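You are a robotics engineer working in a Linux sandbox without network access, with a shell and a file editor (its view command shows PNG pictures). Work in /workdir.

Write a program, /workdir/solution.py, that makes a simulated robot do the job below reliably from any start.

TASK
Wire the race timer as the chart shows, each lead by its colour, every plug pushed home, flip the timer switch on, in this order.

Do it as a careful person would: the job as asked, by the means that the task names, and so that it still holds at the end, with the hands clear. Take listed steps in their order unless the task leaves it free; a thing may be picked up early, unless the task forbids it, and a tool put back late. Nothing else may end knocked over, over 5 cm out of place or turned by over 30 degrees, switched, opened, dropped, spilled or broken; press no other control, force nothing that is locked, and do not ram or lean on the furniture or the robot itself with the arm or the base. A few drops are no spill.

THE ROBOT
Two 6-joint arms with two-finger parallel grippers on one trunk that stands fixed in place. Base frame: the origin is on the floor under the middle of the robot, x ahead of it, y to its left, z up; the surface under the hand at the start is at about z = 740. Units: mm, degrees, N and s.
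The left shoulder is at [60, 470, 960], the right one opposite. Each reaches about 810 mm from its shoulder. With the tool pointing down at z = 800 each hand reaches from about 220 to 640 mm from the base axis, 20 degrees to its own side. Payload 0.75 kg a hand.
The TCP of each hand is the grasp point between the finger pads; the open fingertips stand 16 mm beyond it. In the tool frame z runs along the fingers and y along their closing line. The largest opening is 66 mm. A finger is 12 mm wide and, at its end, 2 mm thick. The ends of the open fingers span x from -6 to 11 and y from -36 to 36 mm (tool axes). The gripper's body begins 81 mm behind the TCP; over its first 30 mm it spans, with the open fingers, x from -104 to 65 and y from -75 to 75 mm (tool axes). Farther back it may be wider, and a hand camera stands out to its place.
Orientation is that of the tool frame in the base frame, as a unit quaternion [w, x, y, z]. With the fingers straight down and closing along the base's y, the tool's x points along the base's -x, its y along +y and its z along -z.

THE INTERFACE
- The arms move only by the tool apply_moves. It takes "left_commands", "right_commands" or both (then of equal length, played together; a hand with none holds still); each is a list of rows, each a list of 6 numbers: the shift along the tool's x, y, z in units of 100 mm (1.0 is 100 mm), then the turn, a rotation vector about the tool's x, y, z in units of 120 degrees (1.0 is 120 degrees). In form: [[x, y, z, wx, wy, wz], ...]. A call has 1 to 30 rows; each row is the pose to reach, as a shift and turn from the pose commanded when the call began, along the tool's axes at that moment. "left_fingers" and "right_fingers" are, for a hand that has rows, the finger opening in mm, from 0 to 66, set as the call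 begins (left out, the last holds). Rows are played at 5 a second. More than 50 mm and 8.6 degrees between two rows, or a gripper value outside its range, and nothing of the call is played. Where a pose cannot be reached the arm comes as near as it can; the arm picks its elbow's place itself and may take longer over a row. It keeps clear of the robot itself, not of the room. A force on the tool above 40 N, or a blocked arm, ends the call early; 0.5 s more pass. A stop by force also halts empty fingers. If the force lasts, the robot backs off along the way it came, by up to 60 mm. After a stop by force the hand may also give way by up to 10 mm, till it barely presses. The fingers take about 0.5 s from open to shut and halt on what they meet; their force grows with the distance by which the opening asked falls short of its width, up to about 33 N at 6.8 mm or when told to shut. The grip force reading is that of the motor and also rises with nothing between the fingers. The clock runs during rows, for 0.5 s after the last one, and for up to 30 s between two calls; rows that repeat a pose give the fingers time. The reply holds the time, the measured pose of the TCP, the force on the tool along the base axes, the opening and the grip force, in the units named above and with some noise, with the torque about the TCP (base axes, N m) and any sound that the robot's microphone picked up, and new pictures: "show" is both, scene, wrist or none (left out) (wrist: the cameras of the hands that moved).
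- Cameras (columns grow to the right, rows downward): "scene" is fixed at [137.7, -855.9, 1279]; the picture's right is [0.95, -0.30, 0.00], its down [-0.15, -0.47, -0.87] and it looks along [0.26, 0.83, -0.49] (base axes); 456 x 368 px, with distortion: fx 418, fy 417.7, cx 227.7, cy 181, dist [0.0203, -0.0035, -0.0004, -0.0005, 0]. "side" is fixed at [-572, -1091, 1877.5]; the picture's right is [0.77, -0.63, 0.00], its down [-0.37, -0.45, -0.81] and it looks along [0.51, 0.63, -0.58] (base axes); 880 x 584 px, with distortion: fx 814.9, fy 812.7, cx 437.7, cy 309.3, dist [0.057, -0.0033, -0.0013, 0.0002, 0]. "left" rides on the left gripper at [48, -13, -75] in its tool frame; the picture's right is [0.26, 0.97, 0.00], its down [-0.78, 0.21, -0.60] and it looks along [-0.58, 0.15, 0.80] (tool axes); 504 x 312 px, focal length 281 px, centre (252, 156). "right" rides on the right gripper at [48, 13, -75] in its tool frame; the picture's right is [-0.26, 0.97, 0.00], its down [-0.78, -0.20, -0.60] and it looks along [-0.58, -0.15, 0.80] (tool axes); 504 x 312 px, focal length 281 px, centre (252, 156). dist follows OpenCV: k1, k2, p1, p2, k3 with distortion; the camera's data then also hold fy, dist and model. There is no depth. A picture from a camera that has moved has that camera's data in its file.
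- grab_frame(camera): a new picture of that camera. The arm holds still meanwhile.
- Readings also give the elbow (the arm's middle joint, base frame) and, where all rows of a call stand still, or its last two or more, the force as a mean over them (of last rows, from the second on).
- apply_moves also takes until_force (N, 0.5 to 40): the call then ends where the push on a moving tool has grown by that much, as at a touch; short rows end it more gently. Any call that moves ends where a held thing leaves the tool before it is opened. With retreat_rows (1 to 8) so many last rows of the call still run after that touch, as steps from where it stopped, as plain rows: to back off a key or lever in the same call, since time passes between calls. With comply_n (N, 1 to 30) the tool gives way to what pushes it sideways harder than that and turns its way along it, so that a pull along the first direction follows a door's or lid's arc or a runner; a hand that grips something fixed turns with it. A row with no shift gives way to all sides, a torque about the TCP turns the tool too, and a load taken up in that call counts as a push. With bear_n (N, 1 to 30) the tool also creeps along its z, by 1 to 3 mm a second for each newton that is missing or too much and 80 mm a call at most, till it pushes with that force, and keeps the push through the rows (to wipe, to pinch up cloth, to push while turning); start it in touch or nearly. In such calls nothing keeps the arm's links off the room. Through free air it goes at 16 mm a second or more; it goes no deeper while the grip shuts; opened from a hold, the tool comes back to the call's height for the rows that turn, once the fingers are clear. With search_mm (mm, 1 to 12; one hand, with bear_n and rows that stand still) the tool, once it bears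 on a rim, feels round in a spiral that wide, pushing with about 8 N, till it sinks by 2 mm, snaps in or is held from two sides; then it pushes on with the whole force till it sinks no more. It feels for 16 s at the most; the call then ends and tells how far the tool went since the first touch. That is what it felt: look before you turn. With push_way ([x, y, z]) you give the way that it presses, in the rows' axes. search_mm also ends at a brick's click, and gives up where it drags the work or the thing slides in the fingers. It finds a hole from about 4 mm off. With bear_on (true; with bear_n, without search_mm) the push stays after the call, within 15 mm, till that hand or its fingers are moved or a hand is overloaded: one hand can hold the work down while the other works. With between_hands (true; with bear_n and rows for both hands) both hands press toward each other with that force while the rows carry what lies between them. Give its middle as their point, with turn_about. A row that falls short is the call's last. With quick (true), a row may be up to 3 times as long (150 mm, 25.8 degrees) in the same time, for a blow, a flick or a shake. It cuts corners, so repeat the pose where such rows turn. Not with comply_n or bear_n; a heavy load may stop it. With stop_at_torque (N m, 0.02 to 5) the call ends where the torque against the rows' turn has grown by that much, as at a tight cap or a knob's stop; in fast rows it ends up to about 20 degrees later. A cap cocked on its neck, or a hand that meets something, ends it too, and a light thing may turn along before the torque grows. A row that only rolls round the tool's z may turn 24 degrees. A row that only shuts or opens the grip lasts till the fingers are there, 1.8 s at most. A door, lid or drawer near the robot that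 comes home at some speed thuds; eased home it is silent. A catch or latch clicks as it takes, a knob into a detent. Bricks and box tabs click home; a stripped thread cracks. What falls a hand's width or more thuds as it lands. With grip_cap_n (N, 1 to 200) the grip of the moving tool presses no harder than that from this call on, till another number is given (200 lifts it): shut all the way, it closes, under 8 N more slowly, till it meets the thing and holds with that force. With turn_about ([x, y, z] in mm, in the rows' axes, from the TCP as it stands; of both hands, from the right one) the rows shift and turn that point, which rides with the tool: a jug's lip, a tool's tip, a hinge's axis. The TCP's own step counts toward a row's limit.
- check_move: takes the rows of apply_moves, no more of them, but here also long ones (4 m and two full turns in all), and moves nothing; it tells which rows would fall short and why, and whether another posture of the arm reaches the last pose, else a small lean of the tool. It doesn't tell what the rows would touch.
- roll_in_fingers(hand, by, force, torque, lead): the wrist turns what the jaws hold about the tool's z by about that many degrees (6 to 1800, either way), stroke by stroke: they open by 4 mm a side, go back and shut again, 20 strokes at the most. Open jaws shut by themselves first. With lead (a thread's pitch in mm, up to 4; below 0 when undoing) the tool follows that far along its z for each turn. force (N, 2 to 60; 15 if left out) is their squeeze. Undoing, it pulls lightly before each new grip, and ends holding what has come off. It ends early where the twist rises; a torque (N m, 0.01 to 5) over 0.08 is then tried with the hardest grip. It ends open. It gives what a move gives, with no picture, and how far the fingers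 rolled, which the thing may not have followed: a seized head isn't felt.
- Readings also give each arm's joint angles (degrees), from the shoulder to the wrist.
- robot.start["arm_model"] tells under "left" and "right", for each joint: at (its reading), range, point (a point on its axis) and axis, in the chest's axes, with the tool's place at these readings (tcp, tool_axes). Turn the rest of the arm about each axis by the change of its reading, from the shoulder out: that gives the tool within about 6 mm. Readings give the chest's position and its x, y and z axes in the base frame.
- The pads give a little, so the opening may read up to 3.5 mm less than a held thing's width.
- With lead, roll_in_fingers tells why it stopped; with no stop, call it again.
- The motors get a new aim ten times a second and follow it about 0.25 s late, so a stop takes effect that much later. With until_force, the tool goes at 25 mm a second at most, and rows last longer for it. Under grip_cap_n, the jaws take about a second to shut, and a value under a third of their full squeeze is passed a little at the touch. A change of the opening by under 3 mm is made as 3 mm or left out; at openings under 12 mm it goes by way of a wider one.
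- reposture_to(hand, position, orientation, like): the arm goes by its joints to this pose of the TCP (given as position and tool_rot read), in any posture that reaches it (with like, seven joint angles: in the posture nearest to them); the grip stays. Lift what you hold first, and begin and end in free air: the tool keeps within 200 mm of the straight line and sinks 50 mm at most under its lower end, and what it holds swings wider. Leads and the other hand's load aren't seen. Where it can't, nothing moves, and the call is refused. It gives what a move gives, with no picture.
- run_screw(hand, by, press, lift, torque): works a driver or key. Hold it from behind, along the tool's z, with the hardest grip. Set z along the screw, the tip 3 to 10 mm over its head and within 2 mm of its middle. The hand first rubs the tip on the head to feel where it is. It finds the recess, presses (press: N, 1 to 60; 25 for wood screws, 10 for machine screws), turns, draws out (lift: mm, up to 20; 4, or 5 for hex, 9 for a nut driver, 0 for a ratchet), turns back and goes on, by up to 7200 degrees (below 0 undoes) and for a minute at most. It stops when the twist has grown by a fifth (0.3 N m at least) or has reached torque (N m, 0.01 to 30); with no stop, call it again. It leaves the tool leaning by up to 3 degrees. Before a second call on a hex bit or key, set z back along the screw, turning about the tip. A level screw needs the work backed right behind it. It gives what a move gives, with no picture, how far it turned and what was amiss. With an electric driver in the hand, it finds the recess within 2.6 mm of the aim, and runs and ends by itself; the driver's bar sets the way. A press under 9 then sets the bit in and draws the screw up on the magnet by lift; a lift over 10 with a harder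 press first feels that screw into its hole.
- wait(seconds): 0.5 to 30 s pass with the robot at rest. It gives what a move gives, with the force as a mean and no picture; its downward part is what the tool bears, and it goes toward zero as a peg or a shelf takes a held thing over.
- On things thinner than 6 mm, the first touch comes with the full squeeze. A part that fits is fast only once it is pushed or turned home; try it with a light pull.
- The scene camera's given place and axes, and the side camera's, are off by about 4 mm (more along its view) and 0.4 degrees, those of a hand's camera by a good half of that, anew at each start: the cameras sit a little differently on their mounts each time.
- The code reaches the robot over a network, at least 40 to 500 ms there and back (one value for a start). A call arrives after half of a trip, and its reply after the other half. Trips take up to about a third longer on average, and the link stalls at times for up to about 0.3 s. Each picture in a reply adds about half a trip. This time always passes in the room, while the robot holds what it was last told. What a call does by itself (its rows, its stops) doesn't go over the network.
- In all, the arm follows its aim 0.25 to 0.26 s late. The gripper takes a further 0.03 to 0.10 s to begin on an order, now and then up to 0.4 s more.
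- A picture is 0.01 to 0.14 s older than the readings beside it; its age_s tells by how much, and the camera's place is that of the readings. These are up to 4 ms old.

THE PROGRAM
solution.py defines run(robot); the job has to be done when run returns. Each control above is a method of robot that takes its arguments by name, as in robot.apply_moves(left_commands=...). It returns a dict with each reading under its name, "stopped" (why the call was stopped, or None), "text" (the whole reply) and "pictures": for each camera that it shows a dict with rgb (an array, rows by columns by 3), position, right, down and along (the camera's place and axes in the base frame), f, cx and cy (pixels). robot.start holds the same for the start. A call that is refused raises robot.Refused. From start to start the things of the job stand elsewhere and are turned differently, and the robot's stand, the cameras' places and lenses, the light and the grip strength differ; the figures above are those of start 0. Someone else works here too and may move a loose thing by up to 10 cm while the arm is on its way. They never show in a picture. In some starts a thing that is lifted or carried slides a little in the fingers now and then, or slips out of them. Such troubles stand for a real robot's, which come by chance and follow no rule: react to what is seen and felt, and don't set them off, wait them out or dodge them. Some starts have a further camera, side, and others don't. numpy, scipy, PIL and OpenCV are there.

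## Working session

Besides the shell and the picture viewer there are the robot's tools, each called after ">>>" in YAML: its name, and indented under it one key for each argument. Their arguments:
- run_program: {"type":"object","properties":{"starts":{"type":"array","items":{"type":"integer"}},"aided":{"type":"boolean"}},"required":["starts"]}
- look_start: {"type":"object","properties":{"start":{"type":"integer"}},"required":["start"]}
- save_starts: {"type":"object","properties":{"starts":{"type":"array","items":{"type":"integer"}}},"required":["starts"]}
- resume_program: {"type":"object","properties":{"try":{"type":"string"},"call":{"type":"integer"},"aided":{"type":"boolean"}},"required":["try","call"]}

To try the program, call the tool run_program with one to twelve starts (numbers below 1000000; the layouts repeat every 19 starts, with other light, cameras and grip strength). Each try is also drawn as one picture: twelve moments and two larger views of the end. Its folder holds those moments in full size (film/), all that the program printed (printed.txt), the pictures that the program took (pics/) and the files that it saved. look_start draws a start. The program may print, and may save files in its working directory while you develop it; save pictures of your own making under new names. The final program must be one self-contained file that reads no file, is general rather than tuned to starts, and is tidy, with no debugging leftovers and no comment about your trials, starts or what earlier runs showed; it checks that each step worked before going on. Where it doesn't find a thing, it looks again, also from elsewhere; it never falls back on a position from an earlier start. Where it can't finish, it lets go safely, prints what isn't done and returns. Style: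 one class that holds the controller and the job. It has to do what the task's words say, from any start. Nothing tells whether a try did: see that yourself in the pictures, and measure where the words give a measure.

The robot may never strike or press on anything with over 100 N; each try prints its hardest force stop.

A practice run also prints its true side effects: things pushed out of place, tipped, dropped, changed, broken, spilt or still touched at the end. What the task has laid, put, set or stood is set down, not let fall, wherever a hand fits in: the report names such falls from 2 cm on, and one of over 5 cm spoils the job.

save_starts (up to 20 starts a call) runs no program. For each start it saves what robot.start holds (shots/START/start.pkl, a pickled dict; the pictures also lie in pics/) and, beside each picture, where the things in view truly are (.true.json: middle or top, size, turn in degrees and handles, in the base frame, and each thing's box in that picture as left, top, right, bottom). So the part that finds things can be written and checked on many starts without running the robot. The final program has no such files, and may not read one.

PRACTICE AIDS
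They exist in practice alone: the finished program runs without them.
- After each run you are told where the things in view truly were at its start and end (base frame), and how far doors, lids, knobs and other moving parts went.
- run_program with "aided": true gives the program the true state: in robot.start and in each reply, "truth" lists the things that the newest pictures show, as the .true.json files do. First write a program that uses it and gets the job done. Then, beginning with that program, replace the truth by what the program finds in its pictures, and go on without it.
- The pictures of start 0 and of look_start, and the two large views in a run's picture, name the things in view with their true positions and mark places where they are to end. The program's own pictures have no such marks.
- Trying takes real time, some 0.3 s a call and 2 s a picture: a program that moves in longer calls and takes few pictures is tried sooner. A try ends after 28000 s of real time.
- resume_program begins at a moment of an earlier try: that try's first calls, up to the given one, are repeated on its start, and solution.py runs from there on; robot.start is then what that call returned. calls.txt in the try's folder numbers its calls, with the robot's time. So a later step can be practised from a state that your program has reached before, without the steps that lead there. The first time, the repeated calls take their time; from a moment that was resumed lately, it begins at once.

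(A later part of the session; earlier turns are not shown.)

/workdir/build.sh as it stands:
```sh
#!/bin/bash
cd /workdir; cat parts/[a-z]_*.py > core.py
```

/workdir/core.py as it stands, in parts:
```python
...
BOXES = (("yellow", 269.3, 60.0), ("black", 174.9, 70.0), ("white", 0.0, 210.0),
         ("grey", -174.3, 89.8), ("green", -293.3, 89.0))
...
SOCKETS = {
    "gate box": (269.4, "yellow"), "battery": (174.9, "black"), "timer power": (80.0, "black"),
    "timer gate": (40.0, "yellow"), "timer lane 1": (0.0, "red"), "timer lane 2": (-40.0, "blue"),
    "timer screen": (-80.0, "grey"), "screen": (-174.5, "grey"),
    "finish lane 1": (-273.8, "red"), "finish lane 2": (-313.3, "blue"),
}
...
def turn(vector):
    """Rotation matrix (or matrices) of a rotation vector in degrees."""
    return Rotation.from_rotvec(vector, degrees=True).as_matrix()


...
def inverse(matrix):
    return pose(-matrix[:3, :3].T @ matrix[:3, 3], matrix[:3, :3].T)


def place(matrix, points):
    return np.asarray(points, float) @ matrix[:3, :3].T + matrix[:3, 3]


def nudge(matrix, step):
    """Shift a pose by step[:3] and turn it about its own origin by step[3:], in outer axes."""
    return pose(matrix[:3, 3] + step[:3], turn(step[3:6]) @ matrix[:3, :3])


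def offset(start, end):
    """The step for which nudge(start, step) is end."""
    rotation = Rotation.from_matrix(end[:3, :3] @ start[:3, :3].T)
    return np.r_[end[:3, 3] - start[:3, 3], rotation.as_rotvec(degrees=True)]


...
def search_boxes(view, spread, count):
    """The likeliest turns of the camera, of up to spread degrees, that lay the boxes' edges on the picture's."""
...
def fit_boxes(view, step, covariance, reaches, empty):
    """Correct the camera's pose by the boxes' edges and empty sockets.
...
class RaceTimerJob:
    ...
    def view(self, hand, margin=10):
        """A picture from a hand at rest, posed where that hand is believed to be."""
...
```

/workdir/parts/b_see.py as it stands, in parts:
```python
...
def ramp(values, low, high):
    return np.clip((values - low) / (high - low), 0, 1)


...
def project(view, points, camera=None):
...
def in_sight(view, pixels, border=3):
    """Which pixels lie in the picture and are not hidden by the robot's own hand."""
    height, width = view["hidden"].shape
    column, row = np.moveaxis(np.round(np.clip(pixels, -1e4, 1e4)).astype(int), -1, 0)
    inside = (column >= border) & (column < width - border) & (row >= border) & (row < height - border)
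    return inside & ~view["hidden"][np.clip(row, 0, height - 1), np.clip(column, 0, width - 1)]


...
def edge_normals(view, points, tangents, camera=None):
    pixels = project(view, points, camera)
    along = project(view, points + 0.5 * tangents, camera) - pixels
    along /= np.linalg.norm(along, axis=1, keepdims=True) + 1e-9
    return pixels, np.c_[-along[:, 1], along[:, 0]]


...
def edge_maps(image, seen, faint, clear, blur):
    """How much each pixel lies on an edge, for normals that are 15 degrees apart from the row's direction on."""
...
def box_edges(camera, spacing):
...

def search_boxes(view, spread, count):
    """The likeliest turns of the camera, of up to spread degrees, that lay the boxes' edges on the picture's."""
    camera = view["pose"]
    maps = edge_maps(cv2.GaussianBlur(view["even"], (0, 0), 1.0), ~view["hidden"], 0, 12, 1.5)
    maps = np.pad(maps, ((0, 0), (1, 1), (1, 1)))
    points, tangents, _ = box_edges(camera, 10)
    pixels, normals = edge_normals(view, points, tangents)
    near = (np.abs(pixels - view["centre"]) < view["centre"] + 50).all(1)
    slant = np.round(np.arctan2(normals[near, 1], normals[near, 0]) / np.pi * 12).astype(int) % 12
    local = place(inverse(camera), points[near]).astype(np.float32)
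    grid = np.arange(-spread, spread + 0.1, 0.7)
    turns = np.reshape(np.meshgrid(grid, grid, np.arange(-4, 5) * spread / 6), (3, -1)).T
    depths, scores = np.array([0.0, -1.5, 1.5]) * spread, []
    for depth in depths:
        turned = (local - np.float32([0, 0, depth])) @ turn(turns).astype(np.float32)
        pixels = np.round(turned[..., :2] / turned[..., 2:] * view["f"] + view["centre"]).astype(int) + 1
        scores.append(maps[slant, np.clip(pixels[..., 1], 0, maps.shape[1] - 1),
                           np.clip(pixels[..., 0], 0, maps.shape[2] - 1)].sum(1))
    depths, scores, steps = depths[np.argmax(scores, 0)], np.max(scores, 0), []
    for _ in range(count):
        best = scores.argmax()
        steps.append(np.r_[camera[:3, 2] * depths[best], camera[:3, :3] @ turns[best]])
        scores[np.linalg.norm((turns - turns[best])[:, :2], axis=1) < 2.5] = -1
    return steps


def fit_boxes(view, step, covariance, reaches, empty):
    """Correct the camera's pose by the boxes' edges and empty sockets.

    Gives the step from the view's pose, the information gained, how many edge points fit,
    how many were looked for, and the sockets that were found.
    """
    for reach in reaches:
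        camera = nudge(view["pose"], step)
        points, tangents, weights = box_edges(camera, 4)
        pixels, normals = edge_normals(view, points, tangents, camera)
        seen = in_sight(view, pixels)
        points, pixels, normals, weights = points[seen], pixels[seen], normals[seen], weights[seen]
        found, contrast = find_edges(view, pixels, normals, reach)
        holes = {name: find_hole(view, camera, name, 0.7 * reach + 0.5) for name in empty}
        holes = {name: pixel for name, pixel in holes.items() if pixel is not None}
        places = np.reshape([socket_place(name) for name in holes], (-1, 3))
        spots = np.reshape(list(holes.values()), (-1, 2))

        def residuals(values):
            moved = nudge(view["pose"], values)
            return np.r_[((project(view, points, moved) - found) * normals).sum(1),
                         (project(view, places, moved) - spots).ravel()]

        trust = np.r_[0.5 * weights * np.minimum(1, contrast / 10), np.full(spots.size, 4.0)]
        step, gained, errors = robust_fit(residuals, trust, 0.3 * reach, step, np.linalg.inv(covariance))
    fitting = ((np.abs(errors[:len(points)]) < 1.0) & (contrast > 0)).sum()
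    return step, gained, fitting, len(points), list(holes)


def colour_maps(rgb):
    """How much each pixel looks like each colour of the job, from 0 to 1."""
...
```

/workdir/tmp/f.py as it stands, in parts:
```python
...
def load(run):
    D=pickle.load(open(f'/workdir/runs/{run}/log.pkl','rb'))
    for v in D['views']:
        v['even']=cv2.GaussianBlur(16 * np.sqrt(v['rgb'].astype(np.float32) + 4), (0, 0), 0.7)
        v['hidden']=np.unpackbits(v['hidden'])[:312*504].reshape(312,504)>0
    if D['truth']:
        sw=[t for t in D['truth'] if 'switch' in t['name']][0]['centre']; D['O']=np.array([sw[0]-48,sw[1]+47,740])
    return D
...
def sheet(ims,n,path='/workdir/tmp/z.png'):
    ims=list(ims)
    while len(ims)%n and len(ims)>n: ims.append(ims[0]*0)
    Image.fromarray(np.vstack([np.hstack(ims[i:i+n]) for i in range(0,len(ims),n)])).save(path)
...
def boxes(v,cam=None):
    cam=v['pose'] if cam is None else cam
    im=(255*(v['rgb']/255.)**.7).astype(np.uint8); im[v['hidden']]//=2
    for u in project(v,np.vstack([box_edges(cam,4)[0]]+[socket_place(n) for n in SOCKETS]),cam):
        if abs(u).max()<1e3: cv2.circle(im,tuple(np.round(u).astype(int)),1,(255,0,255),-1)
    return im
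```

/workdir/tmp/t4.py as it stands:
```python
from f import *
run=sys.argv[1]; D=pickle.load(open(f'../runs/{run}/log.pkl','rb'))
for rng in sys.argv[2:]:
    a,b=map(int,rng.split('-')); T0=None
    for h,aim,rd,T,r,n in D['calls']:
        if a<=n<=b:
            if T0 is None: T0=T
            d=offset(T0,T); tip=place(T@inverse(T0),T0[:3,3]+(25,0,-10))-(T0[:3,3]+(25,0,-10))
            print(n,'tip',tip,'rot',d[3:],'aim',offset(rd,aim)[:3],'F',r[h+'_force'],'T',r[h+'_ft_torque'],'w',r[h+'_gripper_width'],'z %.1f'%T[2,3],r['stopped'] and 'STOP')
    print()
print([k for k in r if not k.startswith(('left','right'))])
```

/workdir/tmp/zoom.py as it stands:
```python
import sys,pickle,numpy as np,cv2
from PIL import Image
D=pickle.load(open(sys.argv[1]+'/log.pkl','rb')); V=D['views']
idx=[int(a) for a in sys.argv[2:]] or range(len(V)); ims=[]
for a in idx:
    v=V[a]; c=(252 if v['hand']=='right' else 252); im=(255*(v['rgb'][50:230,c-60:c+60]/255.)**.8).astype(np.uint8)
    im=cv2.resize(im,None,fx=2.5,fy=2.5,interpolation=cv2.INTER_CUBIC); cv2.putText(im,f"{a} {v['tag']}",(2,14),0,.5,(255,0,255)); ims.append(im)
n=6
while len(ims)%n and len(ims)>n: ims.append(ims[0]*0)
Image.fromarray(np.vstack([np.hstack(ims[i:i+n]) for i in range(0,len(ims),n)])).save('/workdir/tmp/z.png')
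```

```bash
cd /workdir; for s in 0 3 21; do echo == $s; grep -v sight runs/017_start$s/trace.txt | sed 's/array//g; s/  */ /g' | cut -c1-260; done; echo == 5;  cat runs/017_start5/trace.txt | sed 's/array//g; s/  */ /g' | cut -c1-260 | head -42
```

```text
== 0
[71 #41 v19] STEP 1 black
[71 #41 v19] pick right t 14 lean 0 -> None cost 6.6 q 0.98 crowd 0.0 [-193. -130.9] 111
[89 #50 v22] held w 11.8 fit 0.94 0.86 0.91 rise -3.3 Fz 6 grip [ 3.5 0. -0.6] truth (([-197., -132., 45.]), 19.0, 91)
[99 #55 v22] put [-200. 40.] 73
[99 #55 v22] STEP 2 black
[99 #55 v22] pick left t 20 lean 0 -> battery cost 0.9 q 0.80 crowd 0.0 [-200. 40.] 73
[119 #65 v25] held w 11.8 fit 1.00 0.88 0.85 rise -0.2 Fz 8 grip [ 2. 0. -0.2] truth (([-199., 42., 42.]), -17.0, 92)
[119 #65 v25] draw [-139. -238.4] [([-200. , 39.2]), ([-200. , 214.9])] -> [-166.2 -68.1]
[136 #72 v27] felt -0.2
[152 #80 v28] push 0:0.7 4:1.4 8:2.4 8r:4.7 11r:9.3S 
[155 #83 v29] IN battery (([-14. , 0.1, 0. ]), 0.0, 91)
[155 #83 v29] STEP 3 black
[167 #88 v31] pick left t 20 lean 0 -> timer power cost 0.4 q 0.94 crowd 0.0 [-218.2 18.6] -125
[188 #98 v34] held w 11.8 fit 1.00 0.89 0.94 rise -0.7 Fz 11 grip [3.3 0.1 0.4] truth (([-218., 23., 43.]), 145.0, 89)
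[202 #103 v35] felt -0.6
[218 #111 v36] push 0:0.7 4:1.4 8:3.5 8r:6.1 11r:9.7S 
[221 #114 v37] IN timer power (([-14., 0., -1.]), -1.0, 94)
[221 #114 v37] STEP 4 grey
[221 #114 v37] pick left t 14 lean 0 -> None cost 7.1 q 0.84 crowd 0.0 [-51.5 213.3] -70
[237 #123 v40] held w 17.1 fit 0.82 0.56 0.91 rise -1.1 Fz 10 grip [ 2.4 -0.1 -0.3] truth (([-51., 214., 45.]), -159.0, 91)
[250 #128 v40] put [-200. -40.] -67
[250 #128 v40] STEP 5 grey
[250 #128 v40] pick right t 14 lean 0 -> screen cost 1.1 q 0.80 crowd 0.0 [-200. -40.] -67
[270 #138 v43] held w 16.7 fit 0.89 0.73 0.99 rise -2.6 Fz 2 grip [ 2.4 -0.2 0.6] truth (([-200., -42., 44.]), -171.0, 90)
[270 #138 v43] draw [-150.7 240.7] [([-200., -42.]), ([-200. , -374.5])] -> [-183.7 -90. ]
[285 #143 v44] felt -0.2
[301 #151 v45] push 0:0.9 4:1.2 8:2.4 8r:5.3 11r:8.4S 
[304 #154 v46] IN screen (([-15. , -0.5, -1. ]), 0.0, 94)
== 3
[81 #41 v19] STEP 1 black
[81 #41 v19] pick left t 14 lean 10 -> battery cost 3.5 q 0.98 crowd 0.1 [-230.4 -32.6] 96
[105 #51 v22] held w 11.9 fit 1.00 0.91 0.86 rise -0.7 Fz 7 grip [-0.1 -1.9 0.5] truth (([-231., -32., 45.]), 9.0, 91)
[105 #51 v22] draw [-200.5 -301.9] [([-200. , -3.5]), ([-200. , 214.9])] -> [-200.3 -70.1]
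[121 #56 v23] felt -0.8
[138 #64 v24] push 0:0.1 4:0.9 8:1.8 8r:4.7 11r:9.3S 
[142 #67 v25] IN battery (([-13. , 0.1, 0. ]), 0.0, 89)
[142 #67 v25] STEP 2 black
[159 #74 v28] pick left t 20 lean 0 -> timer power cost 0.5 q 0.97 crowd 0.0 [-201.6 3.9] -118
[184 #84 v31] held w 11.9 fit 0.97 0.92 0.80 rise -0.2 Fz 8 grip [2.7 0.2 0.2] truth (([-199., 5., 46.]), 151.0, 88)
[203 #91 v33] felt 0.4
[220 #99 v34] push 0:0.0 4:0.7 8:1.3 8r:4.2 11r:9.3S 
[223 #102 v35] IN timer power (([-13., 0., 0.]), 0.0, 89)
[223 #102 v35] STEP 3 grey
[223 #102 v35] pick left t 14 lean 0 -> None cost 8.7 q 0.93 crowd 0.0 [-91.9 454.5] 77
[241 #111 v38] held w 16.9 fit 1.00 0.76 0.84 rise -1.4 Fz 7 grip [ 1.6 -0. -0. ] truth (([-91., 446., 43.]), -16.0, 89)
[257 #116 v38] put [-200. -80.] -70
[257 #116 v38] STEP 4 grey
[257 #116 v38] pick right t 20 lean 0 -> screen cost 0.6 q 0.80 crowd 0.0 [-200. -80.] -70
[265 #119 v39] SETBACK the grey plug is not where it was seen
[270 #122 v39] STEP 5 grey
[277 #126 v41] pick right t 14 lean 0 -> screen cost 2.9 q 0.88 crowd 0.0 [-195.9 -65.7] -42
[293 #134 v43] SETBACK the fingers shut to 11.9 mm on the grey plug
== 21
[77 #49 v23] STEP 1 black
[77 #49 v23] pick right t 8 lean 0 -> None cost 7.1 q 0.99 crowd 0.0 [-178.6 -167.5] 82
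[93 #58 v26] held w 12.0 fit 1.00 0.97 0.92 rise -2.4 Fz 5 grip [ 2.3 -0.1 -0.9] truth (([-179., -167., 45.]), -10.0, 91)
[104 #63 v26] put [-200. 40.] 58
[104 #63 v26] STEP 2 black
[104 #63 v26] pick left t 14 lean 0 -> battery cost 1.2 q 0.80 crowd 0.0 [-200. 40.] 58
[111 #66 v27] SETBACK the black plug is not where it was seen
[115 #69 v27] STEP 3 black
[118 #71 v28] pick left t 20 lean -10 -> battery cost 21.4 q 0.89 crowd 0.0 [-12.8 182.3] 88
[127 #74 v29] SETBACK the left arm was stopped near its goal
[130 #77 v29] STEP 4 black
[137 #81 v31] pick left t 20 lean 0 -> battery cost 1.0 q 0.80 crowd 0.0 [-261.2 25.9] 54
[152 #90 v34] held w 12.0 fit 0.98 0.86 0.62 rise -1.9 Fz 2 grip [ 0.8 -0.4 1.7] truth (([-192., 38., 45.]), -31.0, 89)
[152 #90 v34] draw [-207.1 -244.9] [([-200. , 90.5]), ([-200. , 214.9])] -> [-206.3 -70. ]
[164 #94 v35] SETBACK the left arm was stopped near its goal
[173 #100 v35] put [-95. 146.9] -4
[173 #100 v35] STEP 5 black
[173 #100 v35] pick left t 20 lean 0 -> battery cost 0.2 q 0.80 crowd 0.0 [-95. 146.9] -4
[187 #109 v38] held w 12.0 fit 1.00 0.73 0.67 rise -3.6 Fz 1 grip [4. 0.3 0.2] truth (([-43., 152., 43.]), -84.0, 85)
[187 #109 v38] draw [-206.3 -70. ] [([-200. , 174.9]), ([-200. , 174.9])] -> [-206.3 -70. ]
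[198 #112 v38] SETBACK the left arm was stopped near its goal
[208 #118 v38] put [-95. 168.3] -3
== 5
[81 #41 v19] STEP 1 black
[81 #41 v19] pick right t 14 lean 10 -> None cost 7.9 q 0.99 crowd 0.0 [-236.2 -142.5] 89
[100 #50 v22] held w 11.8 fit 0.97 0.83 0.89 rise -1.1 Fz 12 grip [ 1.6 -1.7 -0.5] truth (([-236., -142., 46.]), -2.0, 91)
[112 #55 v22] put [-165. 0.] 80
[112 #55 v22] STEP 2 black
[112 #55 v22] pick left t 20 lean 0 -> battery cost 1.2 q 0.80 crowd 0.0 [-165. 0.] 80
[134 #65 v25] held w 11.8 fit 1.00 0.88 0.73 rise 3.2 Fz 6 grip [ 2.7 -3.4 0.2] truth (([-161., 0., 42.]), -9.0, 92)
[134 #65 v25] draw [-220.6 -279.5] [([-200. , 37.7]), ([-200. , 174.9])] -> [-210.4 -109.9]
[144 #68 v26] sight line_up True tip [-18.3 -1.3 2.1] -> [-17.4 -1.4 3.2] dgrip [ 0.6 -0.1 -0.5] fit 0.55 38 67 true (([-16. , -0.9, 3. ]), 0.0, 93)
[149 #70 v26] felt -0.1
[152 #72 v27] sight line_up True tip [-15.2 0.1 0.1] -> [-15.4 0. 0.3] dgrip [-0. -0.2 -0.2] fit 0.62 41 63 true (([-14. , 0.1, 0. ]), 0.0, 93)
[171 #80 v27] push 0:0.0 4:0.7 8:2.3 8r:4.4 11r:5.6 15:6.1(-16,-0,0) 15r:9.5S 
[174 #83 v28] IN battery (([-13. , 0.1, -1. ]), 0.0, 92)
[174 #83 v28] STEP 3 black
[182 #88 v30] pick left t 20 lean 0 -> timer power cost 0.5 q 0.95 crowd 0.0 [-210.8 11.2] -121
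[206 #98 v33] held w 11.8 fit 0.92 0.89 0.86 rise -0.7 Fz 8 grip [2.1 0.1 0.8] truth (([-209., 15., 43.]), 147.0, 89)
[216 #101 v34] sight line_up True tip [-15.9 -0.2 -0.8] -> [-16.1 0.1 -0.1] dgrip [-0.3 -0. -0.1] fit 0.74 64 80 true (([-16., 0., 0.]), -1.0, 91)
[221 #103 v34] felt 0.3
[225 #105 v35] sight line_up True tip [-15.3 0.3 0.8] -> [-15.3 0.1 0.8] dgrip [-0. -0. -0.2] fit 0.74 63 80 true (([-15., 0., 2.]), -1.0, 90)
[251 #117 v35] push 0:-0.2 4:0.9 8:2.3 8r:5.2 11r:6.2 15:6.2(-17,3,-1) 15r:7.0 19:7.1(-23,2,-2) 19r:7.6 23:7.8(-25,2,0) 23r:7.0 STOP
[256 #120 v36] sight line_up True tip [-16. 0.8 1.2] -> [-15.7 0.7 2. ] dgrip [ 0.2 0.2 -0.7] fit 0.61 64 82 true (([-18., 1., 2.]), 0.0, 100)
[293 #136 v36] push 0:2.6 4:2.7 8:2.9 8r:5.2 11r:6.4 15:6.4(-18,4,-2) 15r:7.9 19:7.7(-19,-0,-6) 19r:9.0 23:8.9(-21,-1,-4) 23r:11.1 26:11.2(-20,-0,-6) 26r:14.7 29:14.8(-18,-3,-7) 29r:17.0 
[298 #139 v37] sight line_up True tip [-15.8 -0.6 -0. ] -> [-22.3 -0.3 -0.9] dgrip [-6.6 -0.5 0.4] fit 0.64 61 79 true (([-25., 0., 0.]), 0.0, 141)
[302 #141 v38] sight line_up False tip [-16. -0. 0.9] -> [-16.1 -0.1 0.9] dgrip [-0.1 -0. -0.1] fit 0.58 64 77 true (([-18., 0., 2.]), 0.0, 141)
[306 #143 v39] sight line_up False tip [-15.4 0.4 -0.3] -> [-15.2 0.3 -0.4] dgrip [ 0.2 -0.1 0.1] fit 0.59 61 77 true (([-18., 0., 1.]), 0.0, 141)
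[310 #145 v40] sight line_up True tip [-17.3 0.4 -0.9] -> [-17.2 0.6 -1.4] dgrip [ 0.1 -0.1 0. ] fit 0.62 57 76 true (([-20., 0., 0.]), 0.0, 141)
[330 #154 v40] push 0:4.0 4:10.2 8:11.6 8r:11.8 11r:11.9 15:12.1(-23,-0,-1) 15r:12.1 19:11.5(2,-2,0) STOP
[336 #157 v41] sight line_up False tip [-14.4 1. 0.6] -> [-15.4 0.8 0.6] dgrip [-1. -0.2 0.1] fit 0.64 66 79 true (([-17., 1., 2.]), -1.0, 145)
[340 #159 v42] sight line_up False tip [-16.1 -1.4 -0. ] -> [-15.8 -1.4 -0.3] dgrip [ 0.3 -0.2 0.1] fit 0.56 64 80 true (([-18., -1., 1.]), 0.0, 146)
[344 #161 v43] sight line_up False tip [-15.9 1. -0. ] -> [-15.7 0.9 -0.1] dgrip [ 0.2 -0.1 0.2] fit 0.59 62 77 true (([-18., 1., 2.]), 0.0, 145)
[348 #163 v44] sight line_up False tip [-17.1 0.1 -0.3] -> [-16.9 0.1 -0.4] dgrip [ 0.2 -0.1 0.3] fit 0.53 62 78 true (([-19., 0., 1.]), 0.0, 146)
[364 #170 v44] push 0:3.6 4:11.2 8:11.6 8r:11.6 11r:11.8 15:11.0(2,-3,0) STOP
[369 #173 v45] sight line_up False tip [-15.5 0.1 0.5] -> [-15.6 0.1 0.8] dgrip [-0.1 0.1 -0.1] fit 0.59 67 80 true (([-18., 0., 2.]), 0.0, 146)
[373 #175 v46] sight line_up True tip [-16.4 0.3 -0.5] -> [-16.1 0.9 -1. ] dgrip [ 0.1 -0.1 0.1] fit 0.59 58 81 true (([-19., 0., 1.]), 0.0, 146)
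[388 #182 v46] push 0:2.9 4:11.5 8:11.7 8r:11.7 11r:11.9 15:11.2(2,-2,0) STOP
[394 #185 v47] sight line_up False tip [-15.6 -0.1 0.1] -> [-15.9 -0.3 0.5] dgrip [-0.3 0.1 -0.1] fit 0.62 64 80 true (([-18., 0., 2.]), 0.0, 146)
[398 #187 v48] sight line_up False tip [-15.5 -0.5 0.6] -> [-15.2 -0.6 0.4] dgrip [ 0.3 -0.2 0.2] fit 0.56 64 81 true (([-18., -1., 2.]), 0.0, 146)
[402 #189 v49] sight line_up False tip [-16. 0.9 0.1] -> [-15.7 0.9 -0.1] dgrip [ 0.2 -0.2 0.2] fit 0.59 63 79 true (([-19., 1., 2.]), 0.0, 146)
[406 #191 v50] sight line_up False tip [-16. -0.6 -0.2] -> [-16.2 -0.7 -0.1] dgrip [-0.2 0.1 -0.1] fit 0.62 62 79 true (([-19., -1., 1.]), 0.0, 147)
[426 #200 v50] push 0:2.3 4:11.2 8:11.9 8r:12.0 11r:12.0 15:12.2(-23,0,1) 15r:11.9 19:11.3(0,-1,0) STOP
[431 #203 v51] sight line_up False tip [-16.5 0.5 -0.6] -> [-16.3 0.4 -0.5] dgrip [ 0.2 -0.2 -0.1] fit 0.58 61 77 true (([-19., 0., 1.]), 0.0, 146)
[435 #205 v52] sight line_up False tip [-16.5 -1.4 -0.2] -> [-16.5 -1.5 -0.2] dgrip [-0. 0. 0.] fit 0.53 63 79 true (([-20., -1., 2.]), 0.0, 146)
```

```bash
cd /workdir; export OMP_NUM_THREADS=1 OPENBLAS_NUM_THREADS=1; python tmp/zoom.py runs/017_start5 26 28 33 35 36 37; cd tmp; python t4.py 017_start5 106-119 121-137 | sed 's/\.\([] ]\)/\1/g; s/  */ /g'
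```

```text
106 tip [ 0 0 -0] rot [0 0 0] aim [ 4.4 2.2 -2 ] F [-8.2, 6.9, 4.8] T [-0.05, -0.14, 0.07] w 11.8 z 50.4 None
107 tip [1.1 0.3 0.3] rot [ 0.1 -0.1 -0.1] aim [ 9.6 8.2 -0.3] F [-4.8, 1.5, 1.7] T [0.05, 0.11, 0.02] w 11.8 z 50.6 None
108 tip [2.5 0.4 0.4] rot [ 0 -0.2 -0.1] aim [18.9 15.6 2.1] F [-8.8, 1.7, 1.8] T [0.07, 0.13, -0.03] w 11.8 z 50.7 None
109 tip [ 5.4 0.3 -1.3] rot [ 0.3 -0.5 -0.2] aim [17.5 15.8 3.9] F [-5.1, -3.3, -0.4] T [0.1, 0.12, 0.01] w 11.8 z 48.9 None
110 tip [ 6.4 0.2 -2.6] rot [ 0.4 -0.2 -0 ] aim [23.3 16.7 7.7] F [-10.8, 1.1, 2.5] T [0.1, 0.04, 0.05] w 11.8 z 47.7 None
111 tip [ 6.4 0.3 -2.6] rot [ 0.3 0 -0.2] aim [35.4 25.8 11.7] F [-17.2, 2.8, -0.6] T [-0.14, 0.04, -0.01] w 11.8 z 47.7 None
112 tip [ 7.2 0.6 -3.2] rot [ 0.7 -0.2 0.2] aim [37 30.7 11.2] F [-16.2, 1.1, 2.2] T [0.03, 0.09, 0.02] w 11.8 z 47.0 None
113 tip [ 7.3 0.7 -3.4] rot [ 0.6 0 -0.1] aim [48.3 40.4 15.1] F [-23.2, 2.0, -2.1] T [-0.15, 0.13, -0.11] w 11.8 z 47.0 None
114 tip [ 7.8 0.9 -4.2] rot [ 0.8 -0.1 0.2] aim [48.9 44.4 13.8] F [-17.4, -3.6, -1.8] T [0.06, 0.17, -0.02] w 11.8 z 46.1 None
115 tip [ 8 0.7 -4.3] rot [ 0.8 0.2 -0.4] aim [54.6 47.4 16 ] F [-24.8, 1.4, 0.4] T [0.08, 0.09, 0.02] w 11.8 z 46.2 None
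116 tip [ 7.3 0.2 -4.2] rot [ 0.7 2.1 -0.4] aim [0 0 0] F [-0.9, 1.2, 1.8] T [-0.06, 0.02, -0.03] w 11.8 z 47.1 STOP
117 tip [ 7.2 0.2 -4.1] rot [ 0.7 2.1 -0.3] aim [ 0.7 -0.6 2.4] F [-0.5, 0.0, -1.1] T [-0.09, -0.01, -0.07] w 11.8 z 47.2 None
118 tip [-18.4 2.4 -6.7] rot [ 0.8 1.9 -0.1] aim [ 0.2 -4.2 9.1] F [3.9, -4.9, -3.0] T [0.09, 0.07, 0.04] w 11.8 z 44.5 None
119 tip [-16.1 0.7 2.2] rot [-0.6 -0.8 -0.1] aim [ 1.3 0.4 -3.3] F [-3.6, 4.4, 1.8] T [-0.1, -0.1, -0.06] w 11.8 z 52.1 None

121 tip [0 0 0] rot [0 0 0] aim [ 1.5 -0.2 -3 ] F [-3.3, 3.9, 1.0] T [-0.11, -0.14, -0.03] w 11.8 z 48.9 None
122 tip [0.1 0.1 0 ] rot [-0.1 0.2 -0.2] aim [10.6 7.5 -1.1] F [-5.6, 2.3, -0.2] T [-0.09, -0.07, -0.07] w 11.8 z 49.0 None
123 tip [ 0.4 0.2 -0.1] rot [0 0.1 0 ] aim [20 15 1.6] F [-10.0, -0.2, 0.3] T [-0.02, 0.14, 0.07] w 11.8 z 48.8 None
124 tip [ 2.7 -1.1 -2 ] rot [ 0.2 0 -0.5] aim [18 16.1 3.6] F [-7.0, -0.3, 0.5] T [-0.09, -0.1, -0.09] w 11.8 z 46.8 None
125 tip [ 3.8 -1.3 -2.4] rot [ 0.3 0.1 -0.2] aim [26.1 21.9 6.3] F [-11.2, 0.2, 1.6] T [0.09, -0.01, 0.0] w 11.8 z 46.6 None
126 tip [ 3.8 -1 -2.4] rot [ 0.3 0.5 -0.2] aim [37.2 29.9 9.8] F [-18.5, 4.1, -1.6] T [-0.13, 0.06, -0.07] w 11.8 z 46.7 None
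127 tip [ 5.3 -0.7 -3.8] rot [ 0.5 0 -0.1] aim [38.8 36.9 9.1] F [-13.0, -5.4, 1.7] T [0.09, 0.08, 0.03] w 11.8 z 45.1 None
128 tip [ 5.1 -0.7 -3.6] rot [ 0.4 0.3 -0.4] aim [45.7 36 14.2] F [-19.3, -0.4, -5.5] T [-0.17, 0.14, -0.1] w 11.8 z 45.3 None
129 tip [ 6.4 -1 -6.1] rot [ 0.5 0.2 -0.6] aim [42.1 36.8 12.7] F [-15.4, -1.9, 1.1] T [-0.06, -0.11, -0.06] w 11.8 z 42.8 None
130 tip [ 6.3 -0.9 -6.2] rot [ 0.5 0.4 -0.7] aim [51.3 41.9 16.6] F [-20.6, -0.7, -3.5] T [-0.07, 0.04, -0.09] w 11.8 z 42.9 None
131 tip [ 8.5 -0.3 -9.3] rot [ 0.6 -0.1 -0.9] aim [47.4 41 17.6] F [-14.4, -5.3, -11.2] T [-0.02, 0.07, -0.21] w 11.8 z 39.5 None
132 tip [ 8.6 -0.4 -9.8] rot [ 0.4 0.3 -1 ] aim [48.1 41.3 13 ] F [-20.2, -0.1, -6.0] T [-0.12, 0.03, -0.09] w 11.8 z 39.2 None
133 tip [ 12.1 -0.2 -13.6] rot [ 0.5 0.3 -1.2] aim [42.5 42.2 12.4] F [-12.9, -5.9, -4.9] T [-0.08, -0.11, -0.11] w 11.8 z 35.4 None
134 tip [ 12.2 -0.1 -13.6] rot [ 0.7 0.6 -0.9] aim [46.1 40.1 12.2] F [-17.6, -2.7, -6.9] T [0.12, 0.08, -0.02] w 11.8 z 35.5 None
135 tip [ 14.5 -0.2 -15 ] rot [ 0.6 0.3 -0.7] aim [39.4 37.4 9.3] F [-13.1, -4.9, -4.6] T [0.1, -0.09, -0.04] w 11.8 z 34.0 None
136 tip [ 14 -0.2 -15.2] rot [ 0.6 0.3 -0.6] aim [ 1.1 -0.6 2.8] F [0.8, -0.6, -1.0] T [-0.1, -0.06, -0.03] w 11.8 z 33.8 None
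137 tip [ -9.6 0.6 -13.8] rot [ 0.3 -0.1 -0.4] aim [-1.7 -3 5.5] F [5.1, -4.4, -0.7] T [0.07, 0.12, 0.06] w 11.8 z 35.0 None

['stopped', 'text', 'clock', 'chest position', 'chest axes', 'stops so far']
```

View /workdir/tmp/z.png

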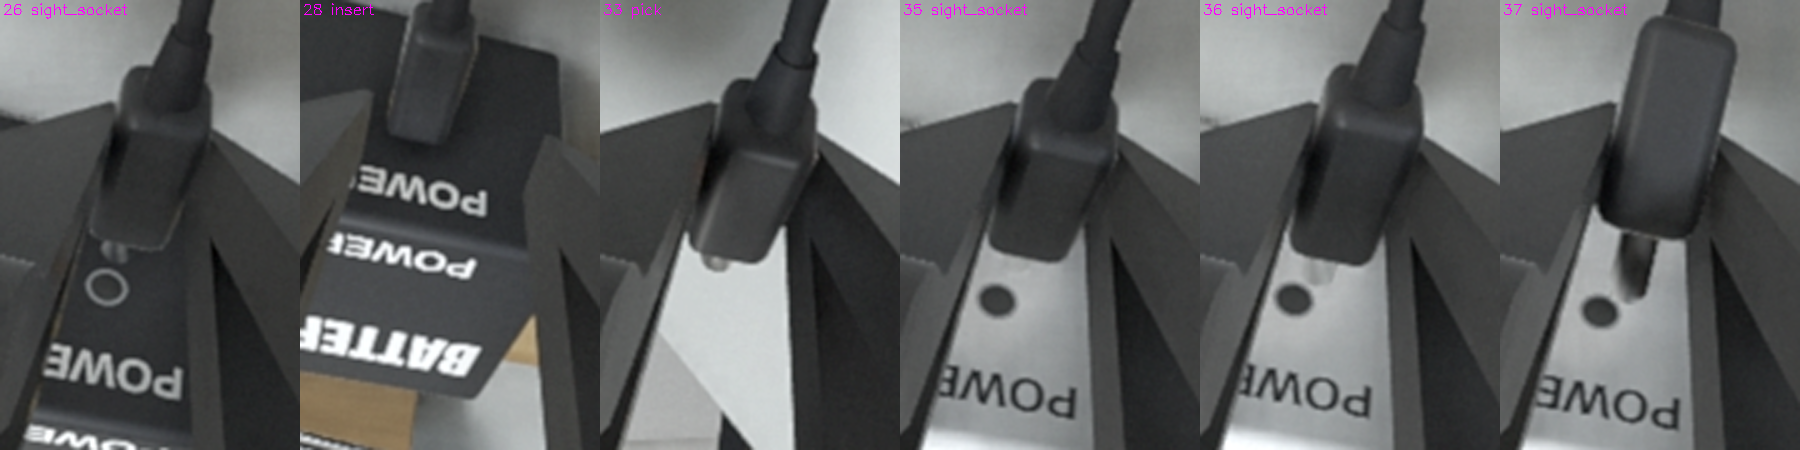

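```bash
cd /workdir/tmp; export OMP_NUM_THREADS=1 OPENBLAS_NUM_THREADS=1; cat > t11.py <<'E'
from f import *
D=load(sys.argv[1]); ims=[]
for i in map(int,sys.argv[2:]):
    v=D['views'][i]; im=boxes(v); cv2.putText(im,f"{i} {v['tag']} {v['hand']}",(2,305),0,.5,(0,255,0)); ims.append(im)
    if 'fit' in v: print(i,v['fit'][0],v['fit'][1:])
sheet(ims,3)
E
python t11.py 017_start21 2 3 4 5 6 7 8 9 10
```

```text
2 [-22.9   9.4  -2.7   1.3   5.7  -2.5] (np.int64(99), 225, ['timer gate', 'timer lane 2'])
3 [ 2.6  0.9  7.6 -3.  -0.8 -0.7] (np.int64(133), 413, [])
4 [-6.8 -0.  -0.8  0.2  0.1 -0.2] (np.int64(104), 239, [])
5 [15.8 -0.1  3.4  0.9 -2.2 -0.3] (np.int64(66), 218, [])
6 [-1.5  1.6  0.4 -0.5  0.2 -0.1] (np.int64(93), 230, ['timer gate', 'timer lane 2'])
7 [ 0.3  0.3  0.1 -0.2 -0.1 -0.1] (np.int64(80), 219, [])
8 [-2.1 -0.6 -1.5 -0.2  0.6  0.3] (np.int64(156), 301, [])
9 [-13.2   6.2  -3.2   1.1  -0.5   1.8] (np.int64(105), 255, [])
10 [0. 0. 0. 0. 0. 0.] (np.int64(0), 0, [])
```

View /workdir/tmp/z.png

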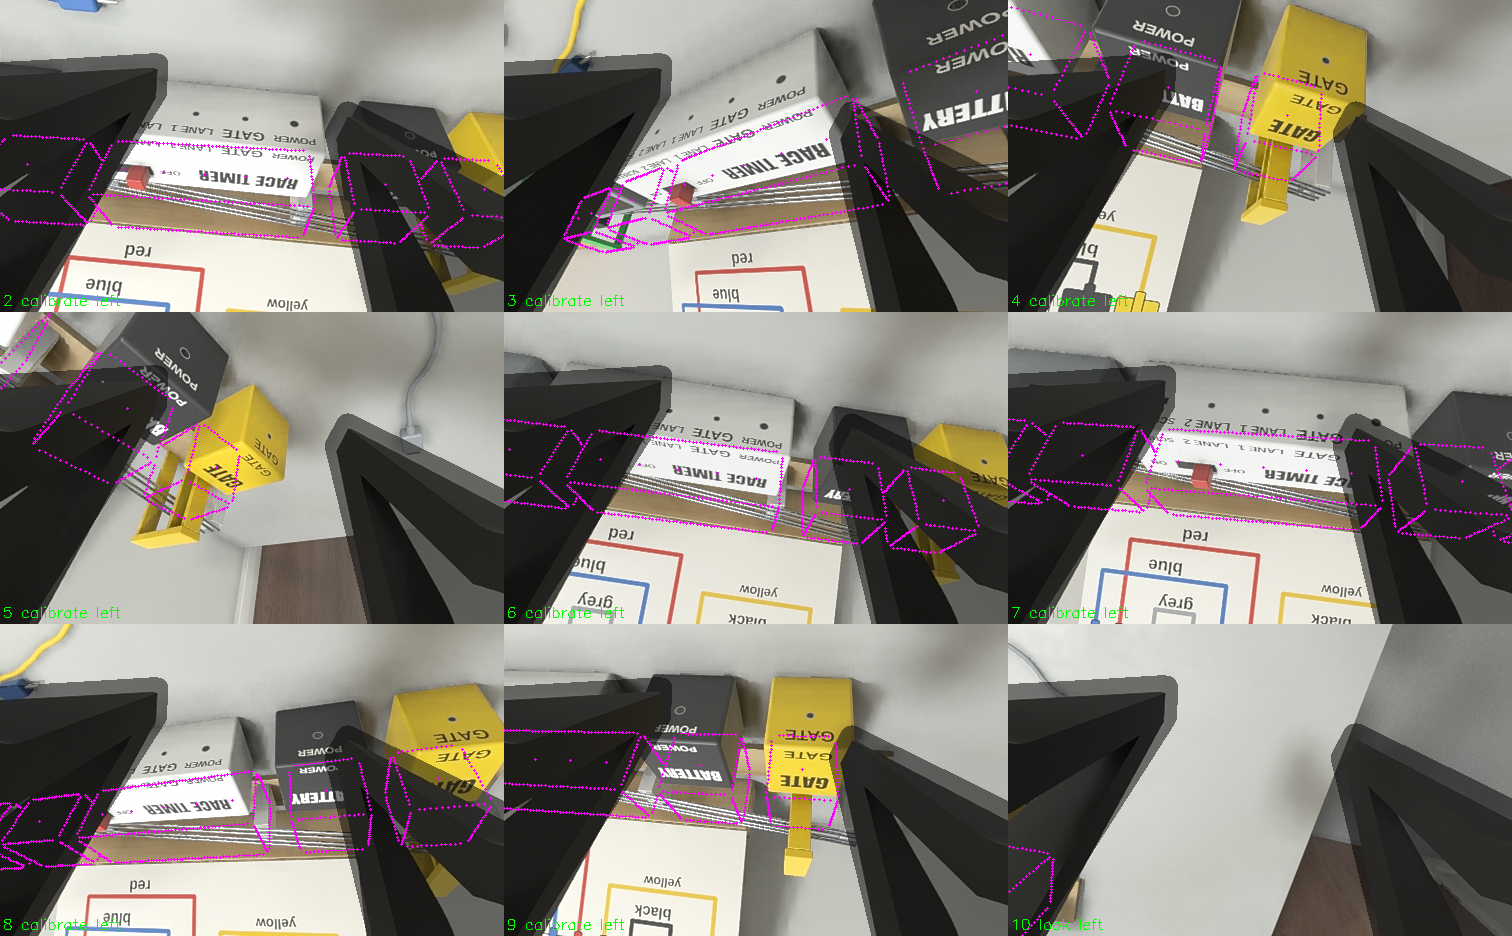

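```bash
cd /workdir/tmp; export OMP_NUM_THREADS=1 OPENBLAS_NUM_THREADS=1; cat > t12.py <<'E'
from f import *
import glob
for run in sys.argv[1:]:
    D=load(run); seen=set()
    for i,v in enumerate(D['views']):
        if v['tag']=='calibrate' and 'fit' in v and v['hand'] not in seen:
            seen.add(v['hand']); h=v['hand']
            if h=='left': cam=D['base']@v['reading']@D['mounts'][h]
            else: cam=v['base']@v['reading']@D['mounts'][h]
            post=v['pose']; v['pose']=cam
            cov=np.diag([25,25,10,4,4,4.])**2 if h=='left' else np.diag([15,15,10,4,4,4.])**2
            out=[]
            for g in search_boxes(v,14,6):
                st,_,fit,n,holes=fit_boxes(v,g,cov,(7,5,3,2,2),list(SOCKETS)); out.append(f"{fit}/{n}h{len(holes)}"+('*' if np.linalg.norm(offset(nudge(cam,st),post)[3:])<1.5 else ''))
            print(run,h[0],'baseerr',(inverse(D['base'])[:2,3]-D['O'][:2]) if D['truth'] else '', 'step',offset(cam,post),out)
E
python t12.py 017_start21 016_start21 017_start0 017_start3 017_start5 015_start22 015_start24 015_start27 015_start30 015_start31 015_start37 | sed 's/  */ /g'
```

```text
017_start21 l baseerr [26. -9.] step [-22.7 9.9 -2.1 1.3 5.7 -2.7] ['159/230h0', '142/228h0', '143/228h0', '97/226h2*', '150/240h0', '127/234h0']
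017_start21 r baseerr [26. -9.] step [ 32.4 -11.7 -3.1 0.3 0.5 -1.3] ['207/255h3*', '140/221h0', '129/286h0', '142/196h0', '119/209h0', '136/230h0']
016_start21 l baseerr [26. -9.] step [33.9 6.3 -1.6 0.1 2.4 0.2] ['155/222h0', '150/200h3*', '136/221h0', '149/231h1', '137/233h0', '106/220h2']
016_start21 r baseerr [26. -9.] step [-11.4 -8.1 0.1 0.2 0.7 0.1] ['171/224h4*', '146/231h0', '145/221h0', '129/222h0', '147/216h1', '156/232h0']
017_start0 l baseerr [12. -3.] step [ 6.7 -9.7 -3.2 -1.2 -1.9 1.2] ['154/208h4*', '135/228h0', '126/207h0', '151/199h0', '106/244h0', '141/254h0']
017_start0 r baseerr [12. -3.] step [10. -3. 0.9 0.5 1.4 -1.3] ['181/218h3*', '156/244h0', '147/206h0', '153/215h0', '144/214h0', '153/232h0']
017_start3 l baseerr [8. 1.] step [-1.6 -5. -1.4 -2.7 -1.7 -0.8] ['114/201h3*', '162/217h0', '133/229h0', '151/218h0', '131/223h0', '118/202h0']
017_start3 r baseerr [8. 1.] step [ 7.2 2.6 -1.3 -0.8 -3.7 2.2] ['161/231h5*', '159/231h5*', '148/220h0', '140/242h0', '147/239h0', '125/257h1']
017_start5 l baseerr [8. 5.] step [ 8.8 5.8 -2.5 3.1 -2. -3.2] ['158/225h4*', '149/235h1', '105/246h1', '105/231h1', '138/246h0', '68/218h3']
017_start5 r baseerr [8. 5.] step [-3.7 4.2 -5. -2.1 -4.5 7.7] ['158/220h4*', '155/234h0', '152/232h0', '186/237h0', '119/237h0', '118/264h1']
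015_start22 l baseerr [ 8. 17.] step [-0.4 10.7 -1.3 -2.4 -1.3 -0.5] ['138/196h3*', '135/215h0', '127/222h0', '130/197h0', '132/202h0*', '113/177h0']
015_start22 r baseerr [ 8. 17.] step [ 9. 4. 0.7 -1.3 -3.1 2.5] ['178/246h4*', '153/231h0', '103/227h2', '136/233h0', '185/257h0', '173/273h0']
015_start24 l baseerr [ 4. -7.] step [ 4.7 -6.1 -3.6 3. -2.1 -3.1] ['158/218h5*', '136/245h0', '136/246h0', '142/232h0', '105/270h0', '68/213h3']
015_start24 r baseerr [ 4. -7.] step [-2.4 4.4 -2.5 -1.9 -4. 7.4] ['164/229h5*', '164/229h5*', '99/219h3', '144/223h0', '161/247h0', '117/231h0']
015_start27 l baseerr [8. 5.] step [ 9.1 7.5 -1. -1.3 1.5 3. ] ['156/207h3*', '154/226h0', '128/229h0', '157/208h0', '123/213h0', '162/227h0']
015_start27 r baseerr [8. 5.] step [-6.1 -5.7 -4.5 0.2 -0.9 -0.1] ['179/224h3*', '141/228h0', '135/221h1', '159/237h0', '104/237h0', '127/215h0']
015_start30 l baseerr [8. 1.] step [ 1.4 -4.8 -5.2 0.4 -2.7 -2.2] ['150/200h4*', '133/218h0', '178/212h0', '137/231h0', '117/246h0', '127/207h0']
015_start30 r baseerr [8. 1.] step [ 6.8 9.6 -0.6 0.8 -3.9 -0.8] ['193/233h4*', '151/285h0', '132/209h0', '99/268h1', '136/187h0', '147/226h0']
015_start31 l baseerr [ 2. -11.] step [ 5.9 -11.9 -0.3 -2.1 3. 5.5] ['133/234h0', '138/228h0', '147/230h0', '128/185h4*', '133/207h0', '132/207h0']
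015_start31 r baseerr [ 2. -11.] step [-8.4 -9. -1.8 -0.9 -0.5 0.3] ['181/232h3*', '76/229h3', '126/224h0', '138/230h0', '128/224h0*', '126/237h0']
015_start37 l baseerr [12. 9.] step [ 9.4 6.2 -3.2 -0.1 -1.9 0.9] ['164/221h3*', '140/257h0', '131/227h0', '177/231h0*', '127/380h0', '131/221h0']
015_start37 r baseerr [12. 9.] step [10.5 -3.6 -2.6 -1.4 -0.7 1.4] ['145/208h3*', '138/211h0', '119/211h1', '140/236h0', '114/216h1', '128/220h0']
```

```bash
cd /workdir; python - <<'E'
p='parts/b_see.py'; s=open(p).read()
a=s.index('def search_boxes('); b=s.index('def fit_boxes(')
s=s[:a]+'''def face_marks(view):
    """Points on the boxes' plain lower fronts, and for each box a map of where the picture looks like that."""
    colours = colour_maps(view["rgb"])
    soft = cv2.GaussianBlur(view["even"], (0, 0), 1.0)
    busy = np.hypot(cv2.Sobel(soft, -1, 1, 0), cv2.Sobel(soft, -1, 0, 1)).max(2) / 8
    plain = 1 - ramp(cv2.dilate(busy, np.ones((3, 3), np.uint8)), 2, 6)
    colours["white"] = colours["grey"] = 1 - np.max([colours[name] for name in ("black", "yellow", "green")], 0)
    maps = np.array([(2 * plain * colours[colour] - 1) * ~view["hidden"] for colour, _, _ in BOXES])
    marks = np.array([(0, y + side, z, index) for index, (_, y, width) in enumerate(BOXES)
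                      for side in np.arange(12 - width / 2, width / 2 - 10, 12) for z in (12, 21, 30)])
    return marks[:, :3], marks[:, 3].astype(int), maps


def search_boxes(view, spread, count):
    """The likeliest steps of the camera, of up to spread degrees, that lay the boxes on the picture."""
    camera = view["pose"]
    edges = edge_maps(cv2.GaussianBlur(view["even"], (0, 0), 1.0), ~view["hidden"], 0, 12, 1.5)
    points, tangents, _ = box_edges(camera, 10)
    normals = edge_normals(view, points, tangents)[1]
    slants = np.round(np.arctan2(normals[:, 1], normals[:, 0]) / np.pi * 12).astype(int) % 12
    marks, boxes, faces = face_marks(view)
    maps = np.pad(np.vstack([edges, 0.5 * faces]), ((0, 0), (1, 1), (1, 1)))
    points, kinds = np.vstack([points, marks]), np.r_[slants, len(edges) + boxes]
    near = (np.abs(project(view, points) - view["centre"]) < view["centre"] + 50).all(1)
    local = place(inverse(camera), points[near]).astype(np.float32)
    grid = np.arange(-spread, spread + 0.1, 0.7)
    turns = np.reshape(np.meshgrid(grid, grid, np.arange(-4, 5) * spread / 6), (3, -1)).T
    depths, scores = np.array([0.0, -1.2, 1.2, -2.4, 2.4]) * spread, []
    for depth in depths:
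        turned = (local - np.float32([0, 0, depth])) @ turn(turns).astype(np.float32)
        pixels = np.round(turned[..., :2] / turned[..., 2:] * view["f"] + view["centre"]).astype(int) + 1
        scores.append(maps[kinds[near], np.clip(pixels[..., 1], 0, maps.shape[1] - 1),
                           np.clip(pixels[..., 0], 0, maps.shape[2] - 1)].sum(1))
    depths, scores, steps = depths[np.argmax(scores, 0)], np.max(scores, 0), []
    for _ in range(count):
        best = scores.argmax()
        steps.append(np.r_[camera[:3, 2] * depths[best], camera[:3, :3] @ turns[best]])
        scores[np.linalg.norm((turns - turns[best])[:, :2], axis=1) < 2.5] = -np.inf
    return steps


'''+s[b:]
open(p,'w').write(s)
E
./build.sh; cd tmp; export OMP_NUM_THREADS=1 OPENBLAS_NUM_THREADS=1; cat > t12.py <<'E'
from f import *
rng=np.random.default_rng(1); N=0; res=[]
for run in sys.argv[1:]:
    D=load(run); cnt={'left':0,'right':0}
    for i,v in enumerate(D['views']):
        if v['tag']=='calibrate' and 'fit' in v and cnt[v['hand']]<2 and len(v['fit'][3])>=2:
            cnt[v['hand']]+=1; h=v['hand']; post=v['pose']
            marks,bx,faces=face_marks(v)
            for k in range(2):
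                st=rng.normal(size=6)*(16,12,4,3,3,3); cam=v['pose']=nudge(post,st)
                cov=np.diag([25,25,10,4,4,4.])**2; out=[]; t=time.time()
                for g in search_boxes(v,14,4):
                    s2,_,fit,n,holes=fit_boxes(v,g,cov,(7,5,3,2,2),list(SOCKETS))
                    u=project(v,marks,nudge(cam,s2)); ok=in_sight(v,u); u=np.round(u[ok]).astype(int); pl=faces[bx[ok],u[:,1],u[:,0]].mean() if ok.any() else 0
                    out.append((fit,n,len(holes),pl,np.linalg.norm(offset(nudge(cam,s2),post)[3:])<2))
                res.append(out)
                if not(out[0][4] and out[0][2]>=2): print(run,i,h[0],st,' '.join(f"{a}/{b}h{c}p{d:.1f}"+'*'*int(e) for a,b,c,d,e in out),'%.1f'%(time.time()-t))
A=np.array(res,float); T=A[...,4]>0; print(len(A),'true first',T[:,0].sum(),'any',T.any(1).sum())
for name,m in (('true',T&(A[...,2]>=2)),('false h>=2',~T&(A[...,2]>=2)),('false',~T)): print(name,m.sum(),'plain',np.percentile(A[m][:,3],(0,10,50,90,100))*10 if m.any() else '','share',np.percentile(A[m][:,0]/A[m][:,1],(0,10,50,90,100))*10 if m.any() else '')
E
python t12.py 016_start21 017_start0 017_start3 017_start5 015_start22 015_start24 015_start27 015_start30 015_start31 015_start37 | sed 's/  */ /g'
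```

```text
016_start21 11 r [-43.4 -22.7 -0.7 -1.3 0.6 0.7] 119/240h1p0.9 151/271h0p0.8 130/258h1p0.8 107/254h0p0.6 2.4
017_start3 3 l [28.1 -1.3 -2.8 0.4 -0.6 2.6] 273/393h0p0.7 282/394h5p0.8* 195/376h2p0.8 219/464h1p0.3 3.0
017_start3 12 r [ 0.1 -13.5 -4.4 4.4 -0.2 -0.2] 212/398h3p0.8 263/395h5p0.8* 208/416h0p0.6 273/398h4p0.8* 2.6
017_start5 3 l [-18.8 1.9 -8.6 -0. 2.7 -0.7] 143/392h4p0.8 205/416h1p0.8 173/378h0p0.6 225/447h0p0.6 2.5
017_start5 11 r [-9.5 -1.5 -0.3 0.3 -0.1 0.5] 146/239h1p0.9 157/219h4p0.9* 158/291h1p0.8 126/229h0p0.8 2.5
017_start5 11 r [-26.7 10. -2.3 -3.5 1.9 4. ] 166/274h0p0.9 178/291h0p0.9 133/229h3p0.8 155/304h1p0.7 2.6
017_start5 12 r [-12.5 1. -6.2 0.5 -1.4 3.7] 217/358h4p0.8 202/408h1p0.7 217/427h1p0.5 186/383h2p0.6 2.7
015_start22 2 l [-10.8 -0.3 -5.1 5.6 -2.9 -0.9] 155/251h2p1.0 130/225h0p1.0 189/248h2p1.0* 115/223h0p1.0 1.4
015_start24 1 l [-24.6 7.4 -1.4 1. -1. -0.2] 131/259h0p0.9 117/220h5p0.9 143/218h5p1.0* 101/287h0p0.6 2.5
015_start24 7 r [-4.5 5.8 -3.6 1.3 0.6 -2. ] 118/224h2p0.8 110/232h0p0.8 122/229h0p0.6* 102/228h0p0.6 1.6
015_start27 1 l [-22.3 -2.7 -3.5 3. 0.4 2.3] 102/213h3p0.7 143/215h0p0.8 71/287h0p0.7 157/227h0p0.2 3.1
015_start30 1 l [ 7.8 19.2 -9.1 0.8 -3.3 1.8] 104/203h4p0.9 147/199h4p1.0* 146/221h0p0.7* 108/216h1p0.7 2.2
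015_start37 7 r [-3.2 1.7 1.7 -2.7 -0. -4.6] 102/224h1p0.8 133/227h1p0.9 134/224h0p0.8 100/211h0p0.8 2.2
015_start37 7 r [ 4.2 7.5 0.7 0.9 1.8 -2. ] 115/224h1p0.6 151/223h2p0.9* 124/227h0p0.6* 106/225h0p0.8 1.9
80 true first 66 any 74
true 86 plain [ 6.8 8. 9.1 10. 10. ] share [5.2 6.7 7.4 8.1 8.4]
false h>=2 32 plain [4.7 6. 8.2 9.7 9.9] share [2.3 3.2 4.8 5.8 6.5]
false 212 plain [ 0.8 4.9 7.6 9.5 10. ] share [1.8 3.4 5.1 6.7 9. ]
```

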